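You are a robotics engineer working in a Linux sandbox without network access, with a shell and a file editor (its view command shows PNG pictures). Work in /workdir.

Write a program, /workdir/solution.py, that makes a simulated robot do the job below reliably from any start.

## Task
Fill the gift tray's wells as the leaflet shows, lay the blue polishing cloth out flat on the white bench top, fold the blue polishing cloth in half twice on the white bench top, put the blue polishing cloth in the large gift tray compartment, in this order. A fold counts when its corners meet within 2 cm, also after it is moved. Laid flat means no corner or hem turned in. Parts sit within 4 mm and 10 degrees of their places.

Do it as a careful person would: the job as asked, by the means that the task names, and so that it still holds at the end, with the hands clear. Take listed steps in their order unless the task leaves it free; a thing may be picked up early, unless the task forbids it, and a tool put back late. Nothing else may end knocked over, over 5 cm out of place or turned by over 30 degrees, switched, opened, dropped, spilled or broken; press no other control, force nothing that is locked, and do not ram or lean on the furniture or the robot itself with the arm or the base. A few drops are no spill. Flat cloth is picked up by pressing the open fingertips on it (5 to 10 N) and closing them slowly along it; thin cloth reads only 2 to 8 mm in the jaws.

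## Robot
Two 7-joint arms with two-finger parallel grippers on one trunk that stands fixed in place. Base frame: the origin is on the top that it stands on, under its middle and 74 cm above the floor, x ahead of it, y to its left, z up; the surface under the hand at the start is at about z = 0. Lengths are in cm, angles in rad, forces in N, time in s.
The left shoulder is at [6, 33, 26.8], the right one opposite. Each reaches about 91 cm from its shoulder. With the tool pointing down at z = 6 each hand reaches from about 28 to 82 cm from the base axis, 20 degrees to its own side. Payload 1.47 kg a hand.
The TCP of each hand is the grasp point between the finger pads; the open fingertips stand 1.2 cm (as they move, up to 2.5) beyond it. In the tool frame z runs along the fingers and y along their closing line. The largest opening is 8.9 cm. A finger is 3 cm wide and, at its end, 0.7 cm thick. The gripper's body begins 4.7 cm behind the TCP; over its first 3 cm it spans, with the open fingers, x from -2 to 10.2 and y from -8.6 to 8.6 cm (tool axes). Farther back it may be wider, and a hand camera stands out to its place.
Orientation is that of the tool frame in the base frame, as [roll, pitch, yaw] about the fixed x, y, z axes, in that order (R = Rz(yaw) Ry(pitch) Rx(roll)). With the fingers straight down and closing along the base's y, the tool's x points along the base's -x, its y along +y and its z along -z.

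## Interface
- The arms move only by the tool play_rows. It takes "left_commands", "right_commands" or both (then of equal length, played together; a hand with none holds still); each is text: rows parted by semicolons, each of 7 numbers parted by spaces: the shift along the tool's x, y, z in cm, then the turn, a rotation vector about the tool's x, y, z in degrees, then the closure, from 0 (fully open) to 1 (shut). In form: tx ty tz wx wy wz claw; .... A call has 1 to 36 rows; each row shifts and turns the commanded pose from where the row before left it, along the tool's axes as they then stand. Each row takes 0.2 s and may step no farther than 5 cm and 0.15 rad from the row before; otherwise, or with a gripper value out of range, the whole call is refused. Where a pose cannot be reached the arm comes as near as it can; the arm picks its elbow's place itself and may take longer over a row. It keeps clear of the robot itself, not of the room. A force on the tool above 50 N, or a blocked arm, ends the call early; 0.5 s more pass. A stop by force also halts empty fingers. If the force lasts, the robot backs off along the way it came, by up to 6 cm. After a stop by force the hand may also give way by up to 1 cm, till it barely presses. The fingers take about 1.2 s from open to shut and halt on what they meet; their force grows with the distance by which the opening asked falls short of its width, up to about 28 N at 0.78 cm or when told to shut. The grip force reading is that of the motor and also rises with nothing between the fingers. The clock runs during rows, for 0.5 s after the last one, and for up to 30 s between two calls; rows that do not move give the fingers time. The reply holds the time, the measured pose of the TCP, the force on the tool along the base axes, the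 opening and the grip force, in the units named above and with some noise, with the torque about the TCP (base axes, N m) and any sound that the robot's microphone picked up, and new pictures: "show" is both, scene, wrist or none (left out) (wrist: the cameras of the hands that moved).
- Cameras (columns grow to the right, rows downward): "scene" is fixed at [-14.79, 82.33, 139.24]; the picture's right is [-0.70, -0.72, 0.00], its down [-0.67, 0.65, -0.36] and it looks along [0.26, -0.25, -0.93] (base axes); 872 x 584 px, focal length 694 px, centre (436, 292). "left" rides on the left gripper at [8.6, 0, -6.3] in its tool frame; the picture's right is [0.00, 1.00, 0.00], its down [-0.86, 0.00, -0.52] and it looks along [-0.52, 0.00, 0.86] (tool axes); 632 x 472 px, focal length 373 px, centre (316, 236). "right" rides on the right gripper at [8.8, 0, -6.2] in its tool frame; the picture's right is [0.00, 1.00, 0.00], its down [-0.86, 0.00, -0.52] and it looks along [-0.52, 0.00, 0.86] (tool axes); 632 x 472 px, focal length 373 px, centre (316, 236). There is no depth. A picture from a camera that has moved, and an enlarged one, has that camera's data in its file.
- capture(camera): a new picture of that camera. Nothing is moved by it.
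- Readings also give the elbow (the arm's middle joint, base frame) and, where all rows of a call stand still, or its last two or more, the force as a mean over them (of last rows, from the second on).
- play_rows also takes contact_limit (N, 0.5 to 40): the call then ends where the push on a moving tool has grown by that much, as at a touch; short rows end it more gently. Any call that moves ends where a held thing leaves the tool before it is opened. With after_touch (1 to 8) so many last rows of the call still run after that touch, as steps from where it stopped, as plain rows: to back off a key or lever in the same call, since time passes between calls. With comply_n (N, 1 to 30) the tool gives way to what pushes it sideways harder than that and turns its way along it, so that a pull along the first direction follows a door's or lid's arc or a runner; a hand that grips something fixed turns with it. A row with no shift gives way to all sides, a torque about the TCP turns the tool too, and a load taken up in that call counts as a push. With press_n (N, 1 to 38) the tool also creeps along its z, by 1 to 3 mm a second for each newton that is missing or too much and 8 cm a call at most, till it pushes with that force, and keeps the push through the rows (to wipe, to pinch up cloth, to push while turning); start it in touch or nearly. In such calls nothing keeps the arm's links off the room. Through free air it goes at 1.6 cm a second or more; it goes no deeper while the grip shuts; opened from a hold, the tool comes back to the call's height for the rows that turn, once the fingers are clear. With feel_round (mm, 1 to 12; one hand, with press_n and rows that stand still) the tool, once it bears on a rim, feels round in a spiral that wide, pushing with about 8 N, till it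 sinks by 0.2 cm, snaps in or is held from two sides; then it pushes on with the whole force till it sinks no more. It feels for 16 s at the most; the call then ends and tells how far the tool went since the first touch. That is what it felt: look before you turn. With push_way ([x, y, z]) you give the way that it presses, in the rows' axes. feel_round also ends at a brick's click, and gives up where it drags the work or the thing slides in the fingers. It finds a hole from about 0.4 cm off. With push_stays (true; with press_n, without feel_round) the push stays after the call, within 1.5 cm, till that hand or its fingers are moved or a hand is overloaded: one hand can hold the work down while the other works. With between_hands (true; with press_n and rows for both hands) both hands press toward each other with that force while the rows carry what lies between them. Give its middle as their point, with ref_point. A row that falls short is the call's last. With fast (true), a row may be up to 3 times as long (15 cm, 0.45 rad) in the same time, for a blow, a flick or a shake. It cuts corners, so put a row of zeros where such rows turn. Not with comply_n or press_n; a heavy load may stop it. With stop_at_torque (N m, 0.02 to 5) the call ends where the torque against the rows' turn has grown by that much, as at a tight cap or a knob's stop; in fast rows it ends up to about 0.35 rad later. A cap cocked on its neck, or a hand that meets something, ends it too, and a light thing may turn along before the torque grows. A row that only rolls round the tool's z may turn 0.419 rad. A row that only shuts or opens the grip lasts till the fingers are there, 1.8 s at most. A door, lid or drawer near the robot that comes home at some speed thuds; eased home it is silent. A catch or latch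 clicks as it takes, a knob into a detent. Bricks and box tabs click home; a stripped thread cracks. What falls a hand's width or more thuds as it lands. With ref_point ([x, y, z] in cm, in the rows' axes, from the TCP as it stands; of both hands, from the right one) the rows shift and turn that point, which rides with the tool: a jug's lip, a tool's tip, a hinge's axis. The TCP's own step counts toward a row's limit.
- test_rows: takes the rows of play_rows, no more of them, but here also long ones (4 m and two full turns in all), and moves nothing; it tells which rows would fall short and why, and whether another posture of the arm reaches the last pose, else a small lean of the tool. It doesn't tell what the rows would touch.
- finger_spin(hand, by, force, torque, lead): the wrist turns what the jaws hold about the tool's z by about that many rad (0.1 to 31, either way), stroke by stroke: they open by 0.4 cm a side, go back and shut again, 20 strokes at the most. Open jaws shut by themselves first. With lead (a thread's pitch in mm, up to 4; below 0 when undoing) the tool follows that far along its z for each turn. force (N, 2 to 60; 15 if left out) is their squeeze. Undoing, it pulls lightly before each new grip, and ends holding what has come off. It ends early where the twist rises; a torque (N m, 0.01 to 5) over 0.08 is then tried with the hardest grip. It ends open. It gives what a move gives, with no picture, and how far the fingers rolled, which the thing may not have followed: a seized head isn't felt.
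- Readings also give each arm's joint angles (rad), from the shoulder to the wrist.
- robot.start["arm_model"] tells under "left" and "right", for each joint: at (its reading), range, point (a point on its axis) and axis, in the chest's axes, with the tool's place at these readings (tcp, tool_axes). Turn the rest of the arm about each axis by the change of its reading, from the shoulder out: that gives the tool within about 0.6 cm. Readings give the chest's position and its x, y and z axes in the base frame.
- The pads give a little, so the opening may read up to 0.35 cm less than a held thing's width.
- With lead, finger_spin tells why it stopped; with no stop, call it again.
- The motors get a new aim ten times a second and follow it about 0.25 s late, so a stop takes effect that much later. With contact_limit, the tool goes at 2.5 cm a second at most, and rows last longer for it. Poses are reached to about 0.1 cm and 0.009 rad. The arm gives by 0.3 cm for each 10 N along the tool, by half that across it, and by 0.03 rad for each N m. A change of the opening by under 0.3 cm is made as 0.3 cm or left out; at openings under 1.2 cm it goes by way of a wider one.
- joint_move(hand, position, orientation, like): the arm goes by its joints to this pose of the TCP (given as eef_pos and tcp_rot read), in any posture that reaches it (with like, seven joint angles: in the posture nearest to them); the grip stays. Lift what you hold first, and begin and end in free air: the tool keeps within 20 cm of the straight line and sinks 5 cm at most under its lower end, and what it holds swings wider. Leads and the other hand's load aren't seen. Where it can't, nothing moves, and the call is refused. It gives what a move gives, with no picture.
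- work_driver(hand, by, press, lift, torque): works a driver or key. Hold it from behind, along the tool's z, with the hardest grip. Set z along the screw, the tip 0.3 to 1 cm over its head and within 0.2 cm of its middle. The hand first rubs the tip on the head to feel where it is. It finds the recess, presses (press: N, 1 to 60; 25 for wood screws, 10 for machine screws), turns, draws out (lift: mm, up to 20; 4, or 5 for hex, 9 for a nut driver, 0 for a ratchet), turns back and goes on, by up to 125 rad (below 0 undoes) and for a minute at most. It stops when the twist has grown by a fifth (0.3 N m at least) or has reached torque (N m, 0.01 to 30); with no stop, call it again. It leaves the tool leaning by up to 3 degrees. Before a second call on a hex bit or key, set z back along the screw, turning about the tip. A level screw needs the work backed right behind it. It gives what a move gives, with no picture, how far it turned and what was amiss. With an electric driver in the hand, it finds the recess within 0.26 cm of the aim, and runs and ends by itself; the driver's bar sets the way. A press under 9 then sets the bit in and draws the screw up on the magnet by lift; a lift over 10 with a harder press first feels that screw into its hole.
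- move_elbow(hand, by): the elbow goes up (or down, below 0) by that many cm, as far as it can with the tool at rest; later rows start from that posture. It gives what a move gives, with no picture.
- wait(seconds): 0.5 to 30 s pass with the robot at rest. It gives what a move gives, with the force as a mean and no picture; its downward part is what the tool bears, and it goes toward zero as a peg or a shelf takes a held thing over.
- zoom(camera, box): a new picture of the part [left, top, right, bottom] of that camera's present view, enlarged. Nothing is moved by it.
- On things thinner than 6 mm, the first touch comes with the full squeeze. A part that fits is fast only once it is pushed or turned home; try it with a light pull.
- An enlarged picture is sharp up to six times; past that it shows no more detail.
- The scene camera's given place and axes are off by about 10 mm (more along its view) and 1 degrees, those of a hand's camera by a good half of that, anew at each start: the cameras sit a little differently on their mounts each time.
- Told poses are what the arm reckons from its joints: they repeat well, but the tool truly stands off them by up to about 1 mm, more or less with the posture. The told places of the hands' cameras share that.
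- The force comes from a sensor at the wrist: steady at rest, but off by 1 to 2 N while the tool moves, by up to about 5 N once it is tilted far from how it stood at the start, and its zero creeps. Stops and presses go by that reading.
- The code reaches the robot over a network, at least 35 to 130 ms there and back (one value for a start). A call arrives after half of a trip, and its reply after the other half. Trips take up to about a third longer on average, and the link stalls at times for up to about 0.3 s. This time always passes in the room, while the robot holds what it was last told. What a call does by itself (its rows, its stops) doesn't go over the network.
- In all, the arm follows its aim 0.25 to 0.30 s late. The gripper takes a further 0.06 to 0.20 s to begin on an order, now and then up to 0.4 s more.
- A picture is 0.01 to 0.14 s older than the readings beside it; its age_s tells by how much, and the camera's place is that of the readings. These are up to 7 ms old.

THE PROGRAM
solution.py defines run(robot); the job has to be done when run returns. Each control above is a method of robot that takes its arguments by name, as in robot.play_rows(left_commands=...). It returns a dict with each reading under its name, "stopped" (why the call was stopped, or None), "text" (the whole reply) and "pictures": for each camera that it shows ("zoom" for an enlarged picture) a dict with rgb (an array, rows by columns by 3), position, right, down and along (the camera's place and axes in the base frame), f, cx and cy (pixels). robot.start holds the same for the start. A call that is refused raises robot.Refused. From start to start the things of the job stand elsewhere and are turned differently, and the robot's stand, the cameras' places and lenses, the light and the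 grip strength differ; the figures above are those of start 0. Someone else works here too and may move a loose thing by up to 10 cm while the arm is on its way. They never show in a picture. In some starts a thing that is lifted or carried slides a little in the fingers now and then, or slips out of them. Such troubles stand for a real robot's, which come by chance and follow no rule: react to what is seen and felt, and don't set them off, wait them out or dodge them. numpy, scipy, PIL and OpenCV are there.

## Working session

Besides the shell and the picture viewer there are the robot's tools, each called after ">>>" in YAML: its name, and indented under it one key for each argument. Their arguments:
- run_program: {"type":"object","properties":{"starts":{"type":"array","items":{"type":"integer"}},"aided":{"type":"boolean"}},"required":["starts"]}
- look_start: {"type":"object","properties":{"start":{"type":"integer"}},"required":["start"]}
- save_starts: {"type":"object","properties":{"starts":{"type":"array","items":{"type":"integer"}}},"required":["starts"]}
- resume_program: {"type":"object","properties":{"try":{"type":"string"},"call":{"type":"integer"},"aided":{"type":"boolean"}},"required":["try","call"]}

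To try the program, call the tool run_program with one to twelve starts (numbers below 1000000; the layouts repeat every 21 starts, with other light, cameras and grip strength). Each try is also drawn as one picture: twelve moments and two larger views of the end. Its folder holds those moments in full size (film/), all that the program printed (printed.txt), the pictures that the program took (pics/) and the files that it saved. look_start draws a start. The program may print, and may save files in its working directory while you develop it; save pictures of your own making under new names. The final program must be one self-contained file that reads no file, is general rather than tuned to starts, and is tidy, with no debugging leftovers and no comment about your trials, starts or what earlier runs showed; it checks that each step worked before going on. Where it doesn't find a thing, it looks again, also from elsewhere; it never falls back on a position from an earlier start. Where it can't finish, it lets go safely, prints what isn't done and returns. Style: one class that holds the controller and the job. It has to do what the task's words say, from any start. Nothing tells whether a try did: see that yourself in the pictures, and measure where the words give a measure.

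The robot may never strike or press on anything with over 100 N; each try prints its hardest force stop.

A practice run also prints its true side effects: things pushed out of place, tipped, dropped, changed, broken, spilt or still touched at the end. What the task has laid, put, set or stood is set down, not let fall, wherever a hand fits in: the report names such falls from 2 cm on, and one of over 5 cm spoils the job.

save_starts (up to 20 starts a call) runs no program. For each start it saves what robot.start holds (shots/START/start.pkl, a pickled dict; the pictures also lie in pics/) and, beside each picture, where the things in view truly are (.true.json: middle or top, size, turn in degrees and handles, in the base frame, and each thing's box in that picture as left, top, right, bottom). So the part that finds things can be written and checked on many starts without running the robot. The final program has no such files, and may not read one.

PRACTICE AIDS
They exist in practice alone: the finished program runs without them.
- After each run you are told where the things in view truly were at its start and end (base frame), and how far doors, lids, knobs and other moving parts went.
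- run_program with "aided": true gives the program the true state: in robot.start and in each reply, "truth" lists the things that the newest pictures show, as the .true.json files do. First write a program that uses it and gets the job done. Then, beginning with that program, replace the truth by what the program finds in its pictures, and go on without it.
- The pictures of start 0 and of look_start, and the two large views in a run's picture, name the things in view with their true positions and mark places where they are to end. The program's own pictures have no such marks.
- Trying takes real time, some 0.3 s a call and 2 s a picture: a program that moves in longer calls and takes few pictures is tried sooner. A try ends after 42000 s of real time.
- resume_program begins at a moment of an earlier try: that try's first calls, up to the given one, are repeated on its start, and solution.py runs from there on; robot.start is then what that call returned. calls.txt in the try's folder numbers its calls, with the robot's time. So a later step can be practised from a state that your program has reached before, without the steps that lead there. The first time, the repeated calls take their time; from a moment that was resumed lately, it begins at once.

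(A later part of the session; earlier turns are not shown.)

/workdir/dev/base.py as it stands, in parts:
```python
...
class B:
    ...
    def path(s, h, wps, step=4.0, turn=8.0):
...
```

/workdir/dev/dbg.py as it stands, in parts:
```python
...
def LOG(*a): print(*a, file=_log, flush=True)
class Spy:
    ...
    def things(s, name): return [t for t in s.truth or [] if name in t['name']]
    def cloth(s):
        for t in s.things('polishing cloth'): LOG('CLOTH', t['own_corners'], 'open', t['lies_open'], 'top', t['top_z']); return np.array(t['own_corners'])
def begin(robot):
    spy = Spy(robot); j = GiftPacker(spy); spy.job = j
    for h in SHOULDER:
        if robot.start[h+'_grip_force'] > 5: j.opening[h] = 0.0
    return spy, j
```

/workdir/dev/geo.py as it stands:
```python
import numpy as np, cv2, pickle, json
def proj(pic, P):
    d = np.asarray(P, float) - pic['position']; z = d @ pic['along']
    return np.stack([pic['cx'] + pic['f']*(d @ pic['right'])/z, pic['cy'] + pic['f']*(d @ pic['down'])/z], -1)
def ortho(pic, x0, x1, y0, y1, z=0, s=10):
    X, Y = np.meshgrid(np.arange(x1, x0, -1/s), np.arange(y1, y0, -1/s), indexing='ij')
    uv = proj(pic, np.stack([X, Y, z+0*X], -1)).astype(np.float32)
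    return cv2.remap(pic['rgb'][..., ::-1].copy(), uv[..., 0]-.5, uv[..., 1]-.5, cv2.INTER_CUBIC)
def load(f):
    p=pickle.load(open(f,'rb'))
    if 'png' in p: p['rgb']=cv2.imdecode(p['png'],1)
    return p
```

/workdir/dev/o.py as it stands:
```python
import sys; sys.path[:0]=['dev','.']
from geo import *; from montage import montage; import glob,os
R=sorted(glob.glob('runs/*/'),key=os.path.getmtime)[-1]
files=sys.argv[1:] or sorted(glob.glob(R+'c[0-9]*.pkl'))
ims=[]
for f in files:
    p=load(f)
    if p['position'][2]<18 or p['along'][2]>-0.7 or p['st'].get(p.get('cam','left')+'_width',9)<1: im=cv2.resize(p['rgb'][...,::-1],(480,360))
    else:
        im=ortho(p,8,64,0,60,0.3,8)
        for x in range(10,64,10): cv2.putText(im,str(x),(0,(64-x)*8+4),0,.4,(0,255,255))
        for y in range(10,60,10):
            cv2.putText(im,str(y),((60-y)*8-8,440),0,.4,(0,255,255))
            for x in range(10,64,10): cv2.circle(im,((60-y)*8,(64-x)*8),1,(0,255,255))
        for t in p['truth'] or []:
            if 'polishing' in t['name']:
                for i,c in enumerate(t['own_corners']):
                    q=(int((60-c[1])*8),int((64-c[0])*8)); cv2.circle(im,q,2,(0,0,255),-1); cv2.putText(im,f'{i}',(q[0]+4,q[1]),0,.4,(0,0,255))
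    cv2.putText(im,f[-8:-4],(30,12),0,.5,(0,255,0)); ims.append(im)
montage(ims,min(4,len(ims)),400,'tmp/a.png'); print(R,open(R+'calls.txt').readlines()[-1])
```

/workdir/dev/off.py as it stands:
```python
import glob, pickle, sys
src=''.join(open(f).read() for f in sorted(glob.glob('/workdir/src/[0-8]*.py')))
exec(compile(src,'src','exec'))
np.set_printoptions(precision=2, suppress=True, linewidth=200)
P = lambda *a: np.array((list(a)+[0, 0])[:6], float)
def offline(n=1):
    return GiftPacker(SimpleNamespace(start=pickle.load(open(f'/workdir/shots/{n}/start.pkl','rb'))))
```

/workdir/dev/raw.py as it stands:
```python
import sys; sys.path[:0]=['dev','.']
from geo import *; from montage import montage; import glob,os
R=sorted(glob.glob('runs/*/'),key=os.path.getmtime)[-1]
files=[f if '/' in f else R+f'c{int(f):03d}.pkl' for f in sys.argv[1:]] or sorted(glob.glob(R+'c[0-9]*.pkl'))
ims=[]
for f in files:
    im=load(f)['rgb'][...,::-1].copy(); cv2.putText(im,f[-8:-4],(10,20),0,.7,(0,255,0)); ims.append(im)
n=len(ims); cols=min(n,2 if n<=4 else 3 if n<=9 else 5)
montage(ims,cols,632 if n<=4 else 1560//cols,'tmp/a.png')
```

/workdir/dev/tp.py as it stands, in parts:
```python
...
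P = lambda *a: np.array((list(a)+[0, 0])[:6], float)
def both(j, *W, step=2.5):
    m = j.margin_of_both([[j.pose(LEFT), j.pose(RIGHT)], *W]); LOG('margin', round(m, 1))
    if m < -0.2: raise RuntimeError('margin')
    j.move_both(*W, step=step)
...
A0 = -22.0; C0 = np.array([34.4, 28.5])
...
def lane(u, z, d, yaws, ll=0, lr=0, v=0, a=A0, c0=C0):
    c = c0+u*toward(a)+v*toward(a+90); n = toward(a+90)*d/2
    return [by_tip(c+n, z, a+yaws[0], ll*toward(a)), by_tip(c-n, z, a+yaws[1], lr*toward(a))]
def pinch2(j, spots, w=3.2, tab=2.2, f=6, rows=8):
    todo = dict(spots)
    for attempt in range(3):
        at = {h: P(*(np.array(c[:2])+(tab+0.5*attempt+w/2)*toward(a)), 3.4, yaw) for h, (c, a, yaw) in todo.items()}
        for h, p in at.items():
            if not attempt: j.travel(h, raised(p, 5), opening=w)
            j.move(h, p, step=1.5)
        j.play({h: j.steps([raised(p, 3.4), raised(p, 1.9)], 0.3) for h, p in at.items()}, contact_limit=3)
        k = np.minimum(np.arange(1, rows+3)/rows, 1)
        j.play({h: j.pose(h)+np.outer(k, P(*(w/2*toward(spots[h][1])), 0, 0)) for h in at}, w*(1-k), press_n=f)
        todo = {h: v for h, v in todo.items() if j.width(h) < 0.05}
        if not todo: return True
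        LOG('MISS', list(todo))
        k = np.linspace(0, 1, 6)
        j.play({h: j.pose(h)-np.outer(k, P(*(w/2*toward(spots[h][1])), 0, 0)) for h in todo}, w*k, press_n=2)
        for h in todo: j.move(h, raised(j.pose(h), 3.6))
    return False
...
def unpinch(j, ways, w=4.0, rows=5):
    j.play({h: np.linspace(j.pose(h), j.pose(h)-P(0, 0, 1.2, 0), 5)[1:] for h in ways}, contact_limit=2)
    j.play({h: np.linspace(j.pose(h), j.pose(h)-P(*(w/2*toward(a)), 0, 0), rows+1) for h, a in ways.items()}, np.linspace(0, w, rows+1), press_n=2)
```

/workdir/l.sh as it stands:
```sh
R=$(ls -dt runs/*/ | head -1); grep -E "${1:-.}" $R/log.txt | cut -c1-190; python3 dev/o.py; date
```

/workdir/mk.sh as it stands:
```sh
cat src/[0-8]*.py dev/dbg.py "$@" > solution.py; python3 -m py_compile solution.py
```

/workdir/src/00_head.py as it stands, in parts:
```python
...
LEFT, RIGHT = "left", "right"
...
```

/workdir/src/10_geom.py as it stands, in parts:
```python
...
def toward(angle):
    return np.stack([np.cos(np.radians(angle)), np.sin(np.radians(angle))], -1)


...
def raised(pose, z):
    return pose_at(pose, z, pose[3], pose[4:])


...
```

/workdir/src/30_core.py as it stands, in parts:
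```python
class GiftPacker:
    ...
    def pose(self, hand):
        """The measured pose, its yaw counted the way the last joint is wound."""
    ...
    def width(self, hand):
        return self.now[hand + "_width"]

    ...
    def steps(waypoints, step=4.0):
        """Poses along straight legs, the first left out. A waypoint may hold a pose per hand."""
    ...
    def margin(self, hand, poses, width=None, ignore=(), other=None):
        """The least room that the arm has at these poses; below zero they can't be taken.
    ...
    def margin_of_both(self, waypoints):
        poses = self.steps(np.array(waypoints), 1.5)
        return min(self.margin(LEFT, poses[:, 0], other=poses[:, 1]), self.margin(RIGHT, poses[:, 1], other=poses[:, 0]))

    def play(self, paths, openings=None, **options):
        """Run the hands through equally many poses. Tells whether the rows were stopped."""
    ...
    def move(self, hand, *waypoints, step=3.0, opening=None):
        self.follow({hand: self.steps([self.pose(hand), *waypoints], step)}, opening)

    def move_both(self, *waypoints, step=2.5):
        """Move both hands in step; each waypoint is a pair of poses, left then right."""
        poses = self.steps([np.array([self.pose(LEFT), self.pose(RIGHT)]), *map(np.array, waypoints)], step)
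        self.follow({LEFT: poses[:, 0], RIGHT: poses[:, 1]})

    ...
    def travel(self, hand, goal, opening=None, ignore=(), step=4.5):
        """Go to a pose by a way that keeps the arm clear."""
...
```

View /workdir/tmp/a.png

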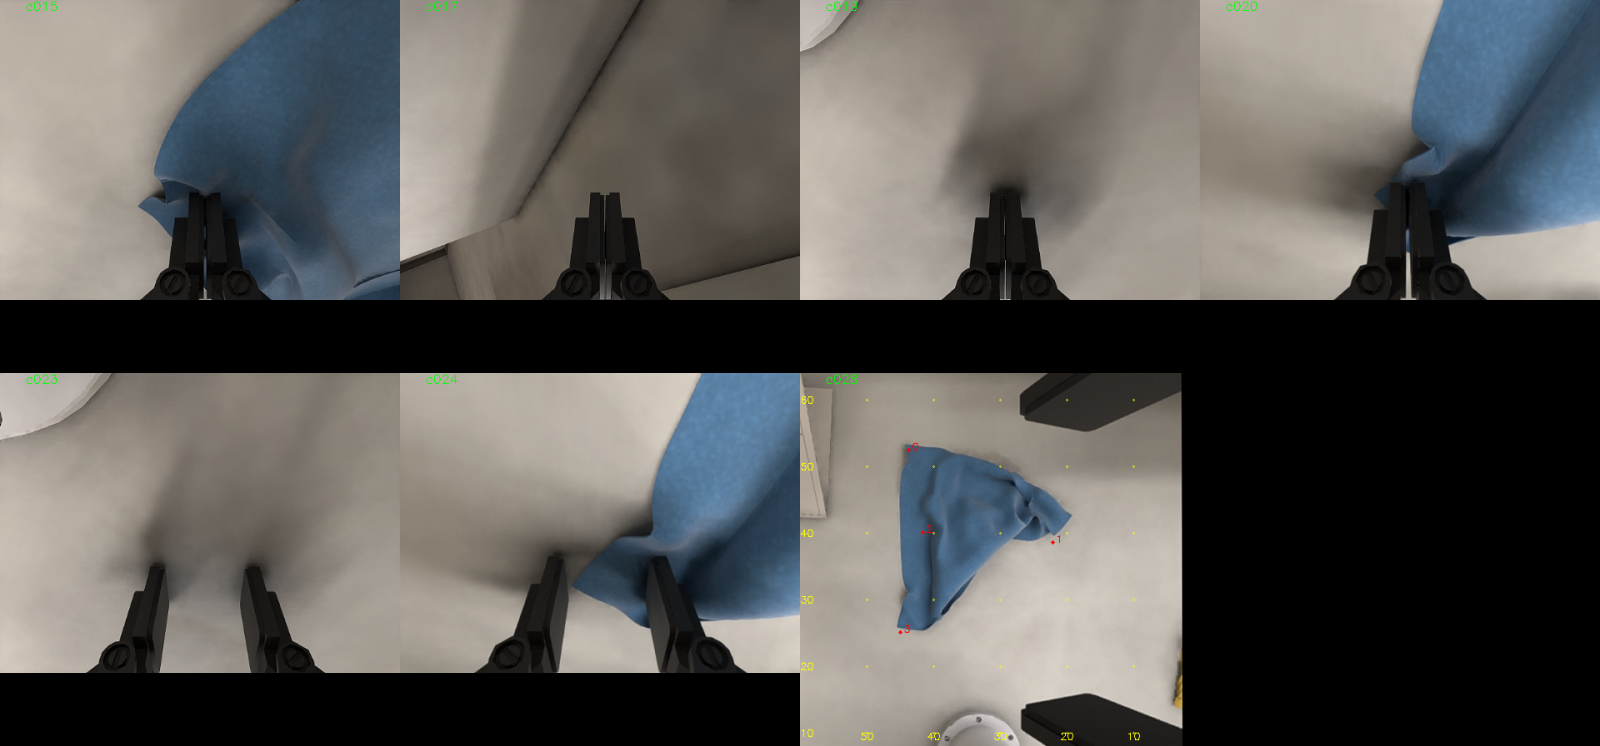

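```bash
cd /workdir && cat > dev/e16.py <<'EOF'
def trial(s, j, w, tab, step, shift, f=7):
    C = np.array(s.things('polishing cloth')[0]['own_corners'])
    ways = {RIGHT: (2, 34), LEFT: (3, -68)}
    at = {h: P(*(C[k, :2]+(tab+w/2)*toward(a)), 3.2, a-90) for h, (k, a) in ways.items()}
    j.play({h: np.array([p]*3) for h, p in at.items()}, w)
    j.play({h: j.steps([p, raised(p, 1.5)], 0.3) for h, p in at.items()}, contact_limit=3)
    W = np.r_[w, w, np.linspace(w, 1.2, int((w-1.2)/step)+1), 0, 0, 0]; t = j.now['t']
    j.play({h: j.pose(h)+np.outer(shift*(w-W)/2, P(*toward(a), 0, 0)) for h, (k, a) in ways.items()}, W, press_n=f)
    got = [(j.width(h), j.now[h+'_grip_force']) for h in ways]; t = j.now['t']-t
    W = np.r_[np.linspace(0, w+0.5, 5)[1:], w+0.5]
    j.play({h: j.pose(h)-np.outer(shift*W/2, P(*toward(a), 0, 0)) for h, (k, a) in ways.items()}, W, press_n=4)
    j.play({h: np.array([raised(j.pose(h), 3.3)]) for h in ways}); s.capture(camera=RIGHT)
    LOG('TRIAL', w, tab, step, shift, f, '->', got, round(t, 1), s.things('polishing cloth')[0]['own_corners'][2:])
def run(robot):
    s, j = begin(robot); j.opening[LEFT] = 0
    unpinch(j, {LEFT: -68}, 3.4); j.move(LEFT, raised(j.pose(LEFT), 3.4)); j.move(RIGHT, raised(j.pose(RIGHT), 3.4)); s.capture(camera=RIGHT)
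    for a in ((4, 1.2, .4, 0), (4, 1.2, .4, 1), (3, 1.5, .4, 0), (5, 1.0, .4, 0), (5, 1.0, .4, 1), (4, 1.2, .15, 1), (6, 1.0, .4, 0), (4, 2.2, .4, 0), (4, 1.2, .4, 0, 10), (4, 1.2, .4, 0, 4), (4, -0.5, .4, 0), (5, -1, .4, 0)):
        trial(s, j, *a)
EOF
sh mk.sh dev/tp.py dev/e16.py
```

```text
(no output)
```

>>> resume_program:
  try: "021_start1"
  call: 159
  aided: true

```text
start 1: the program ran to its end; ended at 460 s after 77 calls; force stops 0; side effects: none; picture: runs/025_start1/film.png
truly, at the start (base frame, cm): gift tray middle [14.2, 76.0, 1.1], turned -89.0 degrees; napkin ring middle [31.1, 48.4, 1.4], turned -72.0 degrees; thimble middle [28.2, 27.5, 1.4], turned -91.0 degrees; napkin ring middle [27.9, 58.0, 1.4], turned -84.0 degrees; pill pot middle [35.2, 41.5, 1.6], turned -100.0 degrees; polish phial middle [37.7, 49.7, 2.6], turned -80.0 degrees; brooch mount middle [17.9, 93.6, 1.3], turned -98.0 degrees; blue polishing cloth middle [19.5, 44.7, 1.6], its own corners [[13.6, 49.4, 0.1], [9.6, 43.4, 1.0], [29.2, 41.0, 0.1], [22.7, 53.4, 0.1]], 26% lying open; white bench top top [29.6, 19.2, 0.0], turned -90.0 degrees; large gift tray compartment top [8.0, 75.9, 0.4], turned -89.0 degrees; yellow t-shirt middle [19.9, -7.1, 3.2], its own corners (two of the hem, then the upper outer ends) [[12.0, -7.5, 0.1], [19.2, -6.7, 0.1], [24.8, -16.9, 0.1], [14.4, 0.6, 0.1]], the middle of its top edge [28.3, -9.3, 0.5], 20% lying open
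truly, at the end (base frame, cm): gift tray middle [14.2, 76.0, 1.1], turned -89.0 degrees; blue polishing cloth middle [37.9, 32.2, 0.4], its own corners [[43.4, 41.6, 0.4], [37.5, 16.3, 0.1], [22.7, 22.9, 0.1], [32.8, 46.4, 0.1]], 68% lying open; white bench top top [29.6, 19.2, 0.0], turned -90.0 degrees; large gift tray compartment top [8.0, 75.9, 0.4], turned -89.0 degrees; yellow t-shirt middle [19.9, -7.1, 3.2], its own corners (two of the hem, then the upper outer ends) [[12.0, -7.5, 0.1], [19.2, -6.7, 0.1], [24.8, -16.9, 0.1], [14.4, 0.6, 0.1]], the middle of its top edge [28.3, -9.3, 0.5], 20% lying open; leaflet middle [52.2, 75.8, 13.3], turned -93.0 degrees
```

```bash
cd /workdir && sh l.sh 'TRIAL|!!'; tail -13 runs/025_start1/log.txt; python3 dev/raw.py
```

```text
TRIAL 4 1.2 0.4 0 7 -> [(0.16, 27.2), (0.29, 3.8)] 9.3 [[25.5, 20.8, 0.1], [35.4, 47.0, 0.2]]
TRIAL 4 1.2 0.4 1 7 -> [(0.2, 3.6), (0.24, 5.6)] 3.0 [[24.6, 20.7, 0.1], [35.2, 47.4, 0.2]]
TRIAL 3 1.5 0.4 0 7 -> [(0.0, 22.5), (0.2, 27.6)] 4.4 [[24.1, 21.6, 0.1], [35.1, 47.7, 0.2]]
TRIAL 5 1.0 0.4 0 7 -> [(0.32, 4.6), (0.2, 28.3)] 10.6 [[23.4, 22.2, 0.1], [35.4, 46.5, 0.4]]
TRIAL 5 1.0 0.4 1 7 -> [(0.2, 27.6), (0.24, 6.9)] 3.6 [[23.1, 22.2, 0.1], [36.2, 45.7, 0.3]]
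TRIAL 4 1.2 0.15 1 7 -> [(0.24, 4.8), (0.2, 27.6)] 37.0 [[22.6, 22.1, 0.1], [36.3, 45.7, 0.4]]
TRIAL 6 1.0 0.4 0 7 -> [(0.24, 10.5), (0.36, 4.0)] 11.2 [[23.0, 22.6, 0.1], [36.1, 45.5, 0.1]]
TRIAL 4 2.2 0.4 0 7 -> [(0.0, 0.6), (0.32, 5.6)] 9.2 [[23.0, 22.6, 0.1], [36.2, 45.3, 0.4]]
TRIAL 4 1.2 0.4 0 10 -> [(0.32, 5.9), (0.36, 5.5)] 10.2 [[22.6, 23.0, 0.1], [36.0, 45.6, 0.4]]
TRIAL 4 1.2 0.4 0 4 -> [(0.29, 3.6), (0.36, 2.6)] 9.0 [[22.3, 23.2, 0.1], [35.7, 45.8, 0.3]]
TRIAL 4 -0.5 0.4 0 7 -> [(0.4, 6.6), (0.29, 3.0)] 10.2 [[23.0, 23.0, 0.1], [34.1, 46.3, 0.1]]
TRIAL 5 -1 0.4 0 7 -> [(0.16, 28.1), (0.24, 9.5)] 10.4 [[22.7, 22.9, 0.1], [32.8, 46.4, 0.1]]
runs/025_start1/ 236 459.6 s capture

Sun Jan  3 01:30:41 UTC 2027
TRIAL 4 -0.5 0.4 0 7 -> [(0.4, 6.6), (0.29, 3.0)] 10.2 [[23.0, 23.0, 0.1], [34.1, 46.3, 0.1]]
#72 [649s t=444] trial l [  34.8   45.     3.3 -157.9    0.    -0. ] z=3.26 F=[0.7 0.4 0. ] w=4.96 g=0.1 q3,7=0.0,-0.0
#72 [649s t=444] trial r [ 24.3  23.9   3.2 -55.8   0.1   0.1] z=3.25 F=[-0.1 -0.4  0. ] w=5.04 g=0.0 q3,7=0.4,-0.7
#73 [654s t=446] trial l [  34.6   44.9    2.5 -158.    -0.     0.1] z=2.46 F=[0.5 0.1 0.6] w=4.96 g=0.3 q3,7=0.0,-0.0
#73 [654s t=446] trial r [ 24.3  23.8   2.5 -56.3   0.1  -0.4] z=2.47 F=[-0.1 -0.1  0.6] w=5.04 g=0.7 q3,7=0.4,-0.7
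#74 [693s t=456] trial l [  34.5   44.7    2.6 -158.5    0.2    0.3] z=2.61 F=[-2.2 -6.2  8. ] w=0.24 g=9.5 q3,7=0.0,-0.0
#74 [693s t=456] trial r [ 24.6  24.4   2.6 -56.5  -0.6  -1. ] z=2.63 F=[2.3 3.2 8.4] w=0.16 g=28.1 q3,7=0.4,-0.7
#75 [700s t=459] trial l [  34.6   44.9    2.3 -158.1   -0.1    0.3] z=2.33 F=[-1.1 -0.5  5. ] w=5.47 g=0.7 q3,7=0.0,-0.0
#75 [700s t=459] trial r [ 24.2  23.9   2.3 -56.3  -0.3  -0.6] z=2.31 F=[-0.2 -1.   3.3] w=5.52 g=0.0 q3,7=0.4,-0.7
#76 [702s t=460] trial l [  34.6   44.9    3.1 -158.1   -0.     0. ] z=3.12 F=[ 0.3 -0.1  0. ] w=5.44 g=0.0 q3,7=0.0,-0.0
#76 [702s t=460] trial r [ 24.2  23.9   3.2 -56.2  -0.2  -0.4] z=3.16 F=[ 0.3 -0.3 -0.1] w=5.52 g=0.1 q3,7=0.4,-0.7
#77 cap right trial
TRIAL 5 -1 0.4 0 7 -> [(0.16, 28.1), (0.24, 9.5)] 10.4 [[22.7, 22.9, 0.1], [32.8, 46.4, 0.1]]
```

View /workdir/tmp/a.png

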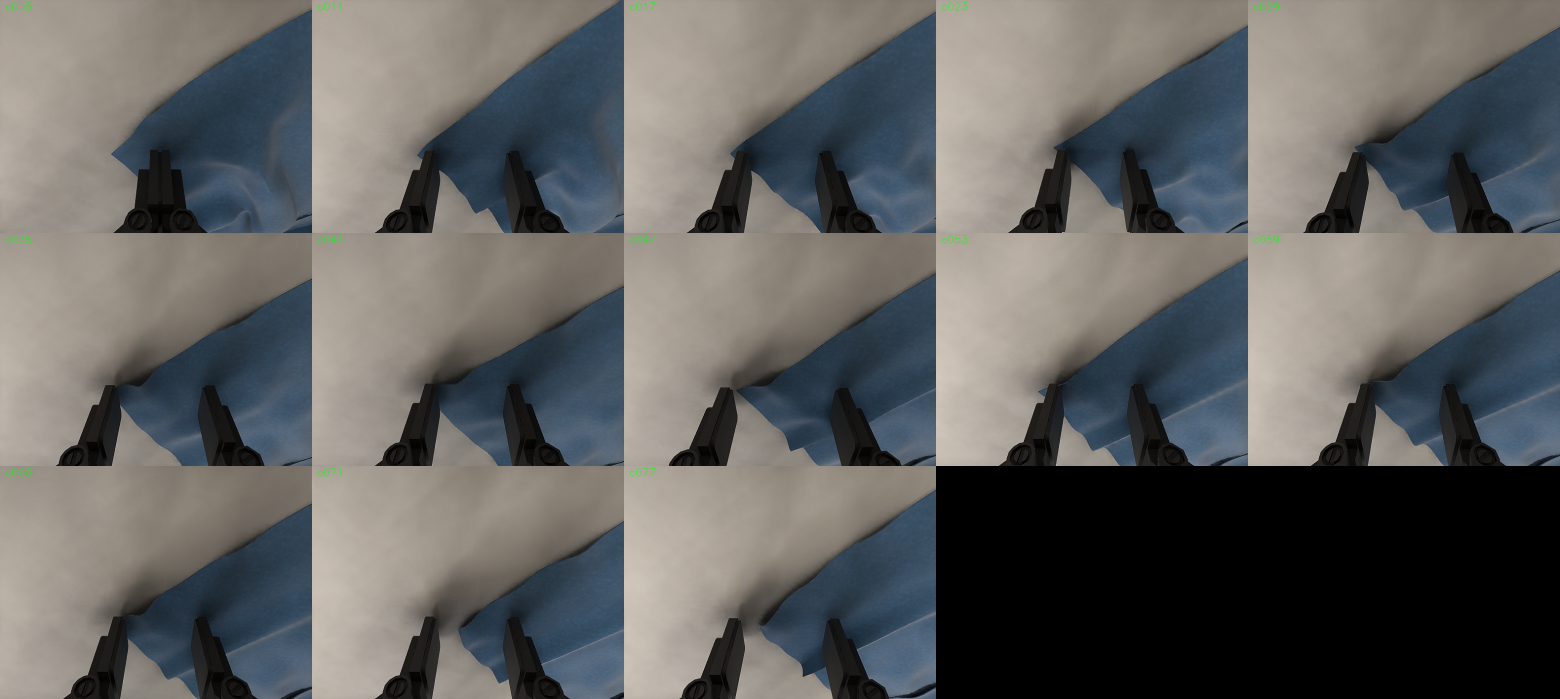

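```bash
cd /workdir && python3 - <<'EOF'
s=open('dev/tp.py').read()
old=s[s.index('def pinch2'):]
new='''def unpinch(j, ways, w=4.6, down=True):
    if down: j.play({h: np.linspace(j.pose(h), raised(j.pose(h), 2.0), 5)[1:] for h in ways}, contact_limit=3)
    W = np.r_[0, 0, 0, np.linspace(0, w, 5)[1:], w]
    j.play({h: j.pose(h)-np.outer(np.r_[0, W[:-1]]/2, P(*toward(a), 0, 0)) for h, a in ways.items()}, W, press_n=4)
def pinch2(j, spots, w=4.6, tab=1.1, f=8):
    todo = dict(spots)
    for attempt in range(3):
        at = {h: P(*(np.array(c[:2])+(tab+w/2)*toward(a)), 3.4, yaw) for h, (c, a, yaw) in todo.items()}
        for h, p in at.items():
            if not attempt: j.travel(h, raised(p, 4.5), opening=w)
        j.play({h: np.array([p]*2) for h, p in at.items()}, w)
        j.play({h: j.steps([raised(p, 3.4), raised(p, 1.6)], 0.3) for h, p in at.items()}, contact_limit=3)
        W = np.r_[w, w, np.linspace(w, 1.2, int((w-1.2)/0.4)+1), 0, 0, 0]
        j.play({h: j.pose(h)+np.outer((w-np.r_[w, W[:-1]])/2, P(*toward(spots[h][1]), 0, 0)) for h in at}, W, press_n=f)
        todo = {h: v for h, v in todo.items() if j.width(h) < 0.14}
        if not todo: return True
        LOG('MISS', list(todo))
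        unpinch(j, {h: v[1] for h, v in todo.items()}, w, False); w += 0.4
        for h in todo: j.move(h, raised(j.pose(h), 3.6))
    return False
def look(s, j):
    j.travel(RIGHT, P(28, -15, 26, -120))
    j.travel(LEFT, P(34, 42, 36, -90, 0, -18), opening=8.9); s.capture(camera=LEFT); return s.cloth()
'''
open('dev/tp.py','w').write(s.replace(old,new))
EOF
cat > dev/e15.py <<'EOF'
def run(robot):
    s, j = begin(robot); C = s.cloth()
    ok = pinch2(j, {RIGHT: (C[2], 25, 25-90), LEFT: (C[3], -68, -158)}); s.capture(camera=RIGHT); s.cloth()
    if not ok: return
    Y = (-135, -45); d = 18.0
    both(j, lane(-3, 6, d, Y), lane(3, 20, d, Y, -20, -20), lane(14, 24, d, Y, -45, -45)); s.capture(camera='scene'); s.cloth()
    both(j, lane(14, 22, d, Y, -45, -45), lane(9, 20.5, d, Y, -30, -30), lane(-3, 10, d, Y), lane(-10, 2, d, Y), lane(-10.5, 0.6, d, Y)); s.capture(camera=RIGHT); s.capture(camera=LEFT); s.cloth()
    unpinch(j, {LEFT: A0-45, RIGHT: A0+45}); s.capture(camera=RIGHT); s.capture(camera=LEFT)
    both(j, lane(-12, 4, d+3, Y), lane(-8, 10, d+3, Y))
    look(s, j)
EOF
sh mk.sh dev/tp.py dev/e15.py
```

```text
(no output)
```

>>> resume_program:
  try: "025_start1"
  call: 236
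  aided: true

```text
start 1: the program crashed; ended at 468 s after 6 calls; force stops 0; side effects: polishing cloth is still touched; picture: runs/026_start1/film.png
truly, at the start (base frame, cm): gift tray middle [14.2, 76.0, 1.1], turned -89.0 degrees; napkin ring middle [31.1, 48.4, 1.4], turned -72.0 degrees; thimble middle [28.2, 27.5, 1.4], turned -91.0 degrees; napkin ring middle [27.9, 58.0, 1.4], turned -84.0 degrees; pill pot middle [35.2, 41.5, 1.6], turned -100.0 degrees; polish phial middle [37.7, 49.7, 2.6], turned -80.0 degrees; brooch mount middle [17.9, 93.6, 1.3], turned -98.0 degrees; blue polishing cloth middle [19.5, 44.7, 1.6], its own corners [[13.6, 49.4, 0.1], [9.6, 43.4, 1.0], [29.2, 41.0, 0.1], [22.7, 53.4, 0.1]], 26% lying open; white bench top top [29.6, 19.2, 0.0], turned -90.0 degrees; large gift tray compartment top [8.0, 75.9, 0.4], turned -89.0 degrees; yellow t-shirt middle [19.9, -7.1, 3.2], its own corners (two of the hem, then the upper outer ends) [[12.0, -7.5, 0.1], [19.2, -6.7, 0.1], [24.8, -16.9, 0.1], [14.4, 0.6, 0.1]], the middle of its top edge [28.3, -9.3, 0.5], 20% lying open
truly, at the end (base frame, cm): gift tray middle [14.2, 76.0, 1.1], turned -89.0 degrees; blue polishing cloth middle [38.1, 32.0, 0.5], its own corners [[43.4, 41.5, 0.4], [37.2, 16.3, 0.1], [25.8, 24.7, 0.0], [34.5, 42.6, 0.0]], 59% lying open; white bench top top [29.6, 19.2, 0.0], turned -90.0 degrees; large gift tray compartment top [8.0, 75.9, 0.4], turned -89.0 degrees; yellow t-shirt middle [19.9, -7.1, 3.2], its own corners (two of the hem, then the upper outer ends) [[12.0, -7.5, 0.1], [19.2, -6.7, 0.1], [24.8, -16.9, 0.1], [14.4, 0.6, 0.1]], the middle of its top edge [28.3, -9.3, 0.5], 20% lying open; leaflet middle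 [52.2, 75.8, 13.3], turned -93.0 degrees
Traceback (most recent call last):
  File "solution.py", line 391, in run
    both(j, lane(-3, 6, d, Y), lane(3, 20, d, Y, -20, -20), lane(14, 24, d, Y, -45, -45)); s.capture(camera='scene'); s.cloth()
    ~~~~^^^^^^^^^^^^^^^^^^^^^^^^^^^^^^^^^^^^^^^^^^^^^^^^^^^^^^^^^^^^^^^^^^^^^^^^^^^^^^^^^
  File "solution.py", line 352, in both
    if m < -0.2: raise RuntimeError('margin')
                 ^^^^^^^^^^^^^^^^^^^^^^^^^^^^
RuntimeError: margin
```

```bash
cd /workdir && sh l.sh
```

```text
CLOTH [[43.4, 41.6, 0.4], [37.5, 16.3, 0.1], [22.7, 22.9, 0.1], [32.8, 46.4, 0.1]] open 0.68 top 2.4
#1 [2s t=461] pinch2>travel r [ 25.7  24.3   4.5 -65.1  -0.2   0. ] z=4.55 F=[0.  0.  0.2] w=4.6 g=0.1 q3,7=0.4,-0.6
#2 [4s t=462] pinch2>travel l [  34.1   43.2    4.5 -158.     0.    -0. ] z=4.49 F=[ 0.4 -0.1  0.2] w=4.56 g=0.0 q3,7=0.1,0.0
#3 [6s t=463] pinch2 l [  34.1   43.2    3.4 -158.     0.    -0. ] z=3.39 F=[ 0.   0.2 -0.1] w=4.56 g=0.0 q3,7=0.1,0.0
#3 [6s t=463] pinch2 r [ 25.8  24.3   3.4 -65.1   0.3   0.1] z=3.42 F=[-0.1 -0.4  0.3] w=4.6 g=0.0 q3,7=0.4,-0.6
#4 [11s t=464] pinch2 l [  34.1   43.2    2.6 -158.     0.    -0. ] z=2.58 F=[0.4 0.1 0. ] w=4.56 g=0.0 q3,7=0.1,0.0
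#4 [11s t=464] pinch2 r [ 25.8  24.4   2.5 -65.1  -0.1   0.1] z=2.55 F=[ 0.  -0.2  1.1] w=4.63 g=0.1 q3,7=0.4,-0.6
#5 [26s t=468] pinch2 l [  35.1   41.2    2.6 -158.1   -0.1    0. ] z=2.62 F=[-0.7  2.3  8.2] w=0.29 g=6.8 q3,7=0.1,0.1
#5 [26s t=468] pinch2 r [ 27.8  25.6   2.6 -64.7   0.2  -0.1] z=2.64 F=[-2.1 -0.9  7. ] w=0.2 g=10.0 q3,7=0.4,-0.6
#6 cap right 
CLOTH [[43.4, 41.4, 0.4], [37.2, 16.3, 0.1], [25.8, 24.7, 0.0], [34.5, 42.6, 0.0]] open 0.59 top 2.9
margin -0.3
runs/026_start1/ 242 468.2 s capture

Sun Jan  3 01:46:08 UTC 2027
```

View /workdir/tmp/a.png

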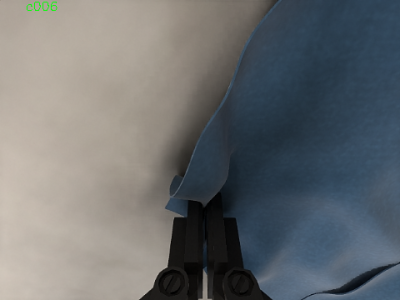

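```bash
cd /workdir && cat > tmp/t.py <<'EOF'
import sys; sys.path[:0]=['dev']
from off import *
exec(open('dev/tp.py').read())
j=offline(); j.leaflet=np.array([41.5,65,0]); j.clutter['shirt']=[(20,-8,11,11)]; j.now['left_width']=j.now['right_width']=0.3
d=18
for Y in ((-135,-45),(-135,135),(-135,-225),(-90,-45)):
  for u in (13,15):
    for v in (0,1.5,3):
        best=[]
        for ll in range(-70,1,10):
          for lr in range(-70,1,10):
            L,R=lane(u,23,d,Y,ll,lr,v)
            m=(j.margin(LEFT,L,other=R),j.margin(RIGHT,R,other=L))
            best.append((min(m[0],1.5)+min(m[1],1.5)-0.003*(abs(ll)+abs(lr)),ll,lr,np.round(m,1)))
        print(Y,u,v,max(best,key=lambda b:b[0])[1:])
EOF
python3 tmp/t.py
```

```text
(-135, -45) 13 0 (-50, -60, array([1.3, 1.9]))
(-135, -45) 13 1.5 (-50, -60, array([1.1, 1.6]))
(-135, -45) 13 3 (-40, -50, array([2.1, 2.1]))
(-135, -45) 15 0 (-50, -60, array([0.7, 1.7]))
(-135, -45) 15 1.5 (-50, -60, array([0.7, 1.5]))
(-135, -45) 15 3 (-40, -60, array([1.7, 3.2]))
(-135, 135) 13 0 (-50, -70, array([ 1.3, -4.2]))
(-135, 135) 13 1.5 (-50, -70, array([ 1.1, -4.5]))
(-135, 135) 13 3 (-40, -70, array([ 2.4, -4.8]))
(-135, 135) 15 0 (-50, -70, array([ 0.7, -4.2]))
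(-135, 135) 15 1.5 (-50, -70, array([ 0.7, -4.5]))
(-135, 135) 15 3 (-40, -70, array([ 1.7, -4.8]))
(-135, -225) 13 0 (-50, -50, array([1.3, 1.3]))
(-135, -225) 13 1.5 (-50, -60, array([1.1, 1.5]))
(-135, -225) 13 3 (-40, -60, array([2.4, 1.8]))
(-135, -225) 15 0 (-50, -60, array([0.7, 1.4]))
(-135, -225) 15 1.5 (-50, -60, array([0.7, 1.5]))
(-135, -225) 15 3 (-40, -60, array([1.7, 1.5]))
(-90, -45) 13 0 (-50, -60, array([1.3, 1.9]))
(-90, -45) 13 1.5 (-40, -50, array([2.1, 2.2]))
(-90, -45) 13 3 (-20, -50, array([1.6, 2.5]))
(-90, -45) 15 0 (-50, -60, array([0.8, 1.7]))
(-90, -45) 15 1.5 (-40, -60, array([1.3, 3.2]))
(-90, -45) 15 3 (-30, -60, array([1.7, 3.2]))
```

```bash
cd /workdir && cat > dev/e15.py <<'EOF'
def ways():
    Y = (-135, -45); d = 18.0
    return ([lane(-3, 6, d, Y), lane(3, 20, d, Y, -20, -25, 2), lane(14, 24, d, Y, -42, -57, 3)],
      [lane(14, 21.5, d, Y, -42, -57, 3), lane(9, 20, d, Y, -30, -42, 2.5), lane(-3, 10, d, Y, 0, 0, 1), lane(-10, 2, d, Y, 5, 5, 0.5), lane(-10.5, 0.6, d, Y, 0, 0, 0.5)],
      [lane(-12, 3, d+3, Y, 0, 0, 0.5), lane(-8, 10, d+3, Y)])
def run(robot):
    s, j = begin(robot); j.opening = {LEFT: 0, RIGHT: 0}; W = ways()
    both(j, *W[0]); s.capture(camera='scene'); s.capture(camera=LEFT); s.cloth()
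    both(j, *W[1]); s.capture(camera=RIGHT); s.capture(camera=LEFT); s.cloth()
    unpinch(j, {LEFT: A0-45, RIGHT: A0+45}); s.capture(camera=RIGHT); s.capture(camera=LEFT)
    j.move_both(*W[2])
    look(s, j)
EOF
cat > tmp/t.py <<'EOF'
import sys; sys.path[:0]=['dev']
from off import *
exec(open('dev/tp.py').read()); exec(open(sys.argv[1]).read())
j=offline(); j.leaflet=np.array([41.5,65,0]); j.clutter['shirt']=[(20,-8,11,11)]; j.now['left_width']=j.now['right_width']=0.3
W=sum(ways(),[])
print([round(j.margin_of_both([a,b]),1) for a,b in zip(W,W[1:])])
EOF
cp tmp/t.py dev/chk.py; python3 dev/chk.py dev/e15.py; sh mk.sh dev/tp.py dev/e15.py
```

```text
[np.float64(3.7), np.float64(2.0), np.float64(2.4), np.float64(2.5), np.float64(3.0), np.float64(3.6), np.float64(2.1), np.float64(0.9), np.float64(1.5)]
```

>>> resume_program:
  try: "026_start1"
  call: 242
  aided: true

```text
start 1: the program ran to its end; ended at 488 s after 14 calls; force stops 0; side effects: none; picture: runs/027_start1/film.png
truly, at the start (base frame, cm): gift tray middle [14.2, 76.0, 1.1], turned -89.0 degrees; napkin ring middle [31.1, 48.4, 1.4], turned -72.0 degrees; thimble middle [28.2, 27.5, 1.4], turned -91.0 degrees; napkin ring middle [27.9, 58.0, 1.4], turned -84.0 degrees; pill pot middle [35.2, 41.5, 1.6], turned -100.0 degrees; polish phial middle [37.7, 49.7, 2.6], turned -80.0 degrees; brooch mount middle [17.9, 93.6, 1.3], turned -98.0 degrees; blue polishing cloth middle [19.5, 44.7, 1.6], its own corners [[13.6, 49.4, 0.1], [9.6, 43.4, 1.0], [29.2, 41.0, 0.1], [22.7, 53.4, 0.1]], 26% lying open; white bench top top [29.6, 19.2, 0.0], turned -90.0 degrees; large gift tray compartment top [8.0, 75.9, 0.4], turned -89.0 degrees; yellow t-shirt middle [19.9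, -7.1, 3.2], its own corners (two of the hem, then the upper outer ends) [[12.0, -7.5, 0.1], [19.2, -6.7, 0.1], [24.8, -16.9, 0.1], [14.4, 0.6, 0.1]], the middle of its top edge [28.3, -9.3, 0.5], 20% lying open
truly, at the end (base frame, cm): gift tray middle [14.2, 76.0, 1.1], turned -89.0 degrees; napkin ring middle [20.7, 82.4, 1.9], turned -41.0 degrees; thimble middle [20.6, 76.6, 2.4], turned -59.0 degrees; napkin ring middle [20.9, 69.7, 1.9], turned -52.0 degrees; blue polishing cloth middle [33.2, 31.9, 0.2], its own corners [[50.7, 41.1, 0.9], [42.2, 13.7, 0.2], [15.6, 21.9, 0.1], [26.4, 46.9, 0.3]], 90% lying open; white bench top top [29.6, 19.2, 0.0], turned -90.0 degrees; yellow t-shirt middle [19.9, -7.1, 3.2], its own corners (two of the hem, then the upper outer ends) [[12.0, -7.5, 0.1], [19.2, -6.7, 0.1], [24.8, -16.9, 0.1], [14.4, 0.6, 0.1]], the middle of its top edge [28.3, -9.3, 0.5], 20% lying open; folded yellow t-shirt middle [16.7, -49.5, 3.1], turned -89.0 degrees; folded yellow t-shirt middle [16.6, -50.3, 1.0], turned -91.0 degrees
```

```bash
cd /workdir && sh l.sh
```

```text
margin 2.0
#1 [27s t=472] both>move_both l [  50.3   34.9   25.5 -157.   -38.6   15.9] z=25.53 F=[ 0.   0.4 -0.1] w=0.29 g=6.7 q3,7=-0.2,-0.3
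#1 [27s t=472] both>move_both r [ 43.1  18.3  24.9 -67.3 -53.1  21.7] z=24.88 F=[-0.6 -0.8  0.2] w=0.2 g=9.9 q3,7=0.1,-0.4
#2 cap scene 
#3 cap left 
CLOTH [[57.7, 39.1, 4.8], [43.7, 15.9, 1.4], [45.7, 16.2, 22.0], [52.2, 35.5, 22.4]] open 0.2 top 26.3
margin 2.1
#4 [63s t=476] both>move_both l [  28.3   41.3    2.9 -157.    -0.4    0. ] z=2.93 F=[0.2 0.2 0.6] w=0.29 g=6.9 q3,7=0.0,0.0
#4 [63s t=476] both>move_both r [ 21.6  24.5   3.2 -66.7  -0.1  -0. ] z=3.16 F=[ 0.1 -0.5  0.4] w=0.2 g=10.0 q3,7=0.4,-0.5
#5 cap right 
#6 cap left 
CLOTH [[50.5, 41.1, 0.9], [42.3, 13.7, 0.1], [20.0, 23.6, 0.1], [27.9, 42.9, 0.1]] open 0.8 top 2.9
#7 [75s t=478] unpinch l [  28.3   41.3    2.7 -157.    -0.4    0. ] z=2.66 F=[-0.1  0.   1.1] w=0.29 g=6.9 q3,7=0.0,0.0
#7 [75s t=478] unpinch r [ 21.5  24.5   2.8 -66.7  -0.    0.1] z=2.78 F=[ 0.2 -0.1  0.4] w=0.2 g=9.7 q3,7=0.4,-0.5
#8 [92s t=480] unpinch l [  27.4   43.4    2.5 -157.1   -0.3   -0. ] z=2.51 F=[ 0.3 -0.9  3.8] w=4.6 g=0.2 q3,7=-0.0,-0.0
#8 [92s t=480] unpinch r [ 19.4  23.6   2.5 -66.8  -0.2   0. ] z=2.52 F=[ 0.9 -0.1  3. ] w=4.56 g=0.3 q3,7=0.4,-0.4
#9 cap right 
#10 cap left 
#11 [99s t=483] move_both l [  30.9   41.2   12.4 -157.     0.1    0.1] z=12.43 F=[0.2 0.1 0. ] w=4.6 g=0.2 q3,7=0.0,0.1
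#11 [99s t=483] move_both r [ 23.1  21.7  12.3 -67.3   0.3  -0. ] z=12.35 F=[-0.3 -0.5  0. ] w=4.56 g=0.1 q3,7=0.5,-0.5
#12 [101s t=485] look>travel r [  28.   -15.    26.  -120.     0.2   -0.4] z=26.0 F=[-0.1 -0.7  0.8] w=4.56 g=0.0 q3,7=0.1,-0.5
#13 [103s t=488] look>travel l [ 34.   42.   35.9 -89.7   0.2 -18.2] z=35.94 F=[1.  0.1 0. ] w=8.88 g=0.1 q3,7=0.4,1.2
#14 cap left look
CLOTH [[50.7, 41.1, 0.9], [42.2, 13.7, 0.2], [15.6, 21.9, 0.1], [26.4, 46.9, 0.3]] open 0.9 top 3.1
runs/027_start1/ 256 488.1 s capture

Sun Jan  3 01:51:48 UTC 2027
```

View /workdir/tmp/a.png

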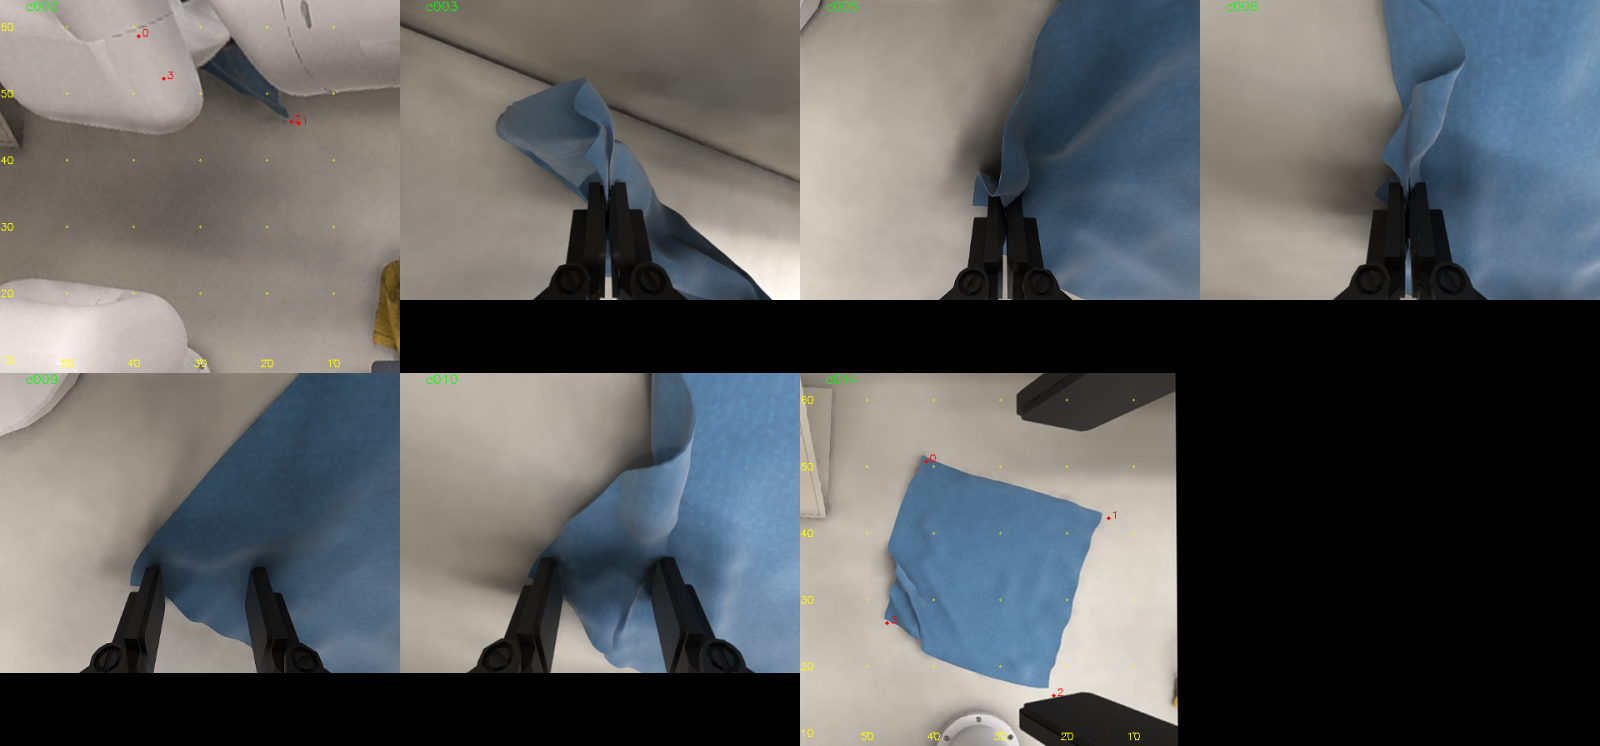

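```bash
cd /workdir && python3 - <<'EOF'
import json,glob,numpy as np
for n in range(21):
    T={}
    for f in glob.glob(f'shots/{n}/pics/*.true.json'):
        d=json.load(open(f)); d=d if isinstance(d,list) else d.get('things',d)
        for t in d: T[t['name']]=t
    if n==0: print(T['leaflet'],T['gift tray'])
    l=T.get('leaflet'); t=T['gift tray']
    k=[k for k in t if 'turn' in k or 'yaw' in k][0]
    def corner(t,dx,dy):
        a=np.radians(t[k]+90); m=t['middle']; return np.round([m[0]+dx*np.cos(a)-dy*np.sin(a),m[1]+dx*np.sin(a)+dy*np.cos(a)],1)
    print(n,'leaflet',l and corner(l,-9.65,-21),l and corner(l,9.65,-21),'tray',corner(t,16.25,-10),corner(t,-16.25,-10))
EOF
cat >> dev/tp.py <<'EOF'
def fold_path(c, a, half=14.1, inset=2.6, d=None, top=7.0):
    u = half-inset; d = d or 2*u-0.4
    L = lambda uu, z, k, ll=0, lr=0: lane(uu, z, d, (-45-90*k, -135+90*k), ll, lr, 0, a, np.array(c))
    return [L(u, 0.3, 0), L(u-1.5, 2.5, 0, -8, -12), L(u-6, top-1, 0.1, -8, -12), L(0, top, 0.4), L(-u+5, top-2, 0.8), L(-u, 2.5, 1), L(-u, 0.8, 1)]
EOF
cat > tmp/t.py <<'EOF'
import sys; sys.path[:0]=['dev']
from off import *
exec(open('dev/tp.py').read())
j=offline(); j.leaflet=np.array([41.5,65,0]); j.clutter['shirt']=[(20,-8,11,11)]; j.now['left_width']=j.now['right_width']=3
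R=[]
for a in (-10,-15,-20,-25,-30):
  for x in np.arange(31,37,1.):
    for y in np.arange(25,37,1.):
        W=fold_path((x,y),a); S=j.steps(np.array(W),3)
        m=(j.margin(LEFT,S[:,0],other=S[:,1]),j.margin(RIGHT,S[:,1],other=S[:,0]))
        R.append((min(m),a,x,y,np.round(m,1)))
for r in sorted(R,key=lambda r:-r[0])[:25]: print(r[1:])
EOF
python3 tmp/t.py
```

```text
(-25, np.float64(35.0), np.float64(25.0), array([1.6, 1.8]))
(-25, np.float64(34.0), np.float64(25.0), array([1.7, 1.4]))
(-30, np.float64(35.0), np.float64(26.0), array([1.4, 1.4]))
(-25, np.float64(34.0), np.float64(26.0), array([1.5, 1.3]))
(-25, np.float64(35.0), np.float64(26.0), array([1.2, 1.8]))
(-30, np.float64(35.0), np.float64(25.0), array([1.1, 1.6]))
(-25, np.float64(36.0), np.float64(25.0), array([1.5, 1.1]))
(-30, np.float64(34.0), np.float64(25.0), array([1.3, 1. ]))
(-20, np.float64(35.0), np.float64(25.0), array([1.3, 1. ]))
(-30, np.float64(34.0), np.float64(26.0), array([1.9, 0.9]))
(-25, np.float64(33.0), np.float64(25.0), array([1. , 0.9]))
(-25, np.float64(36.0), np.float64(26.0), array([0.8, 1.1]))
(-30, np.float64(36.0), np.float64(26.0), array([0.8, 1.9]))
(-20, np.float64(34.0), np.float64(26.0), array([0.8, 1.6]))
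(-30, np.float64(36.0), np.float64(25.0), array([0.8, 1.9]))
(-30, np.float64(34.0), np.float64(27.0), array([1. , 0.8]))
(-20, np.float64(35.0), np.float64(26.0), array([0.8, 0.9]))
(-30, np.float64(35.0), np.float64(27.0), array([0.7, 1.3]))
(-15, np.float64(34.0), np.float64(29.0), array([0.6, 0.8]))
(-25, np.float64(34.0), np.float64(27.0), array([0.6, 1. ]))
(-20, np.float64(34.0), np.float64(27.0), array([0.5, 1.5]))
(-20, np.float64(34.0), np.float64(25.0), array([0.5, 1.7]))
(-30, np.float64(33.0), np.float64(25.0), array([1.5, 0.5]))
(-25, np.float64(33.0), np.float64(26.0), array([1.1, 0.5]))
(-15, np.float64(34.0), np.float64(30.0), array([0.4, 0.8]))Traceback (most recent call last):
  File "<stdin>", line 7, in <module>
KeyError: 'leaflet'
```

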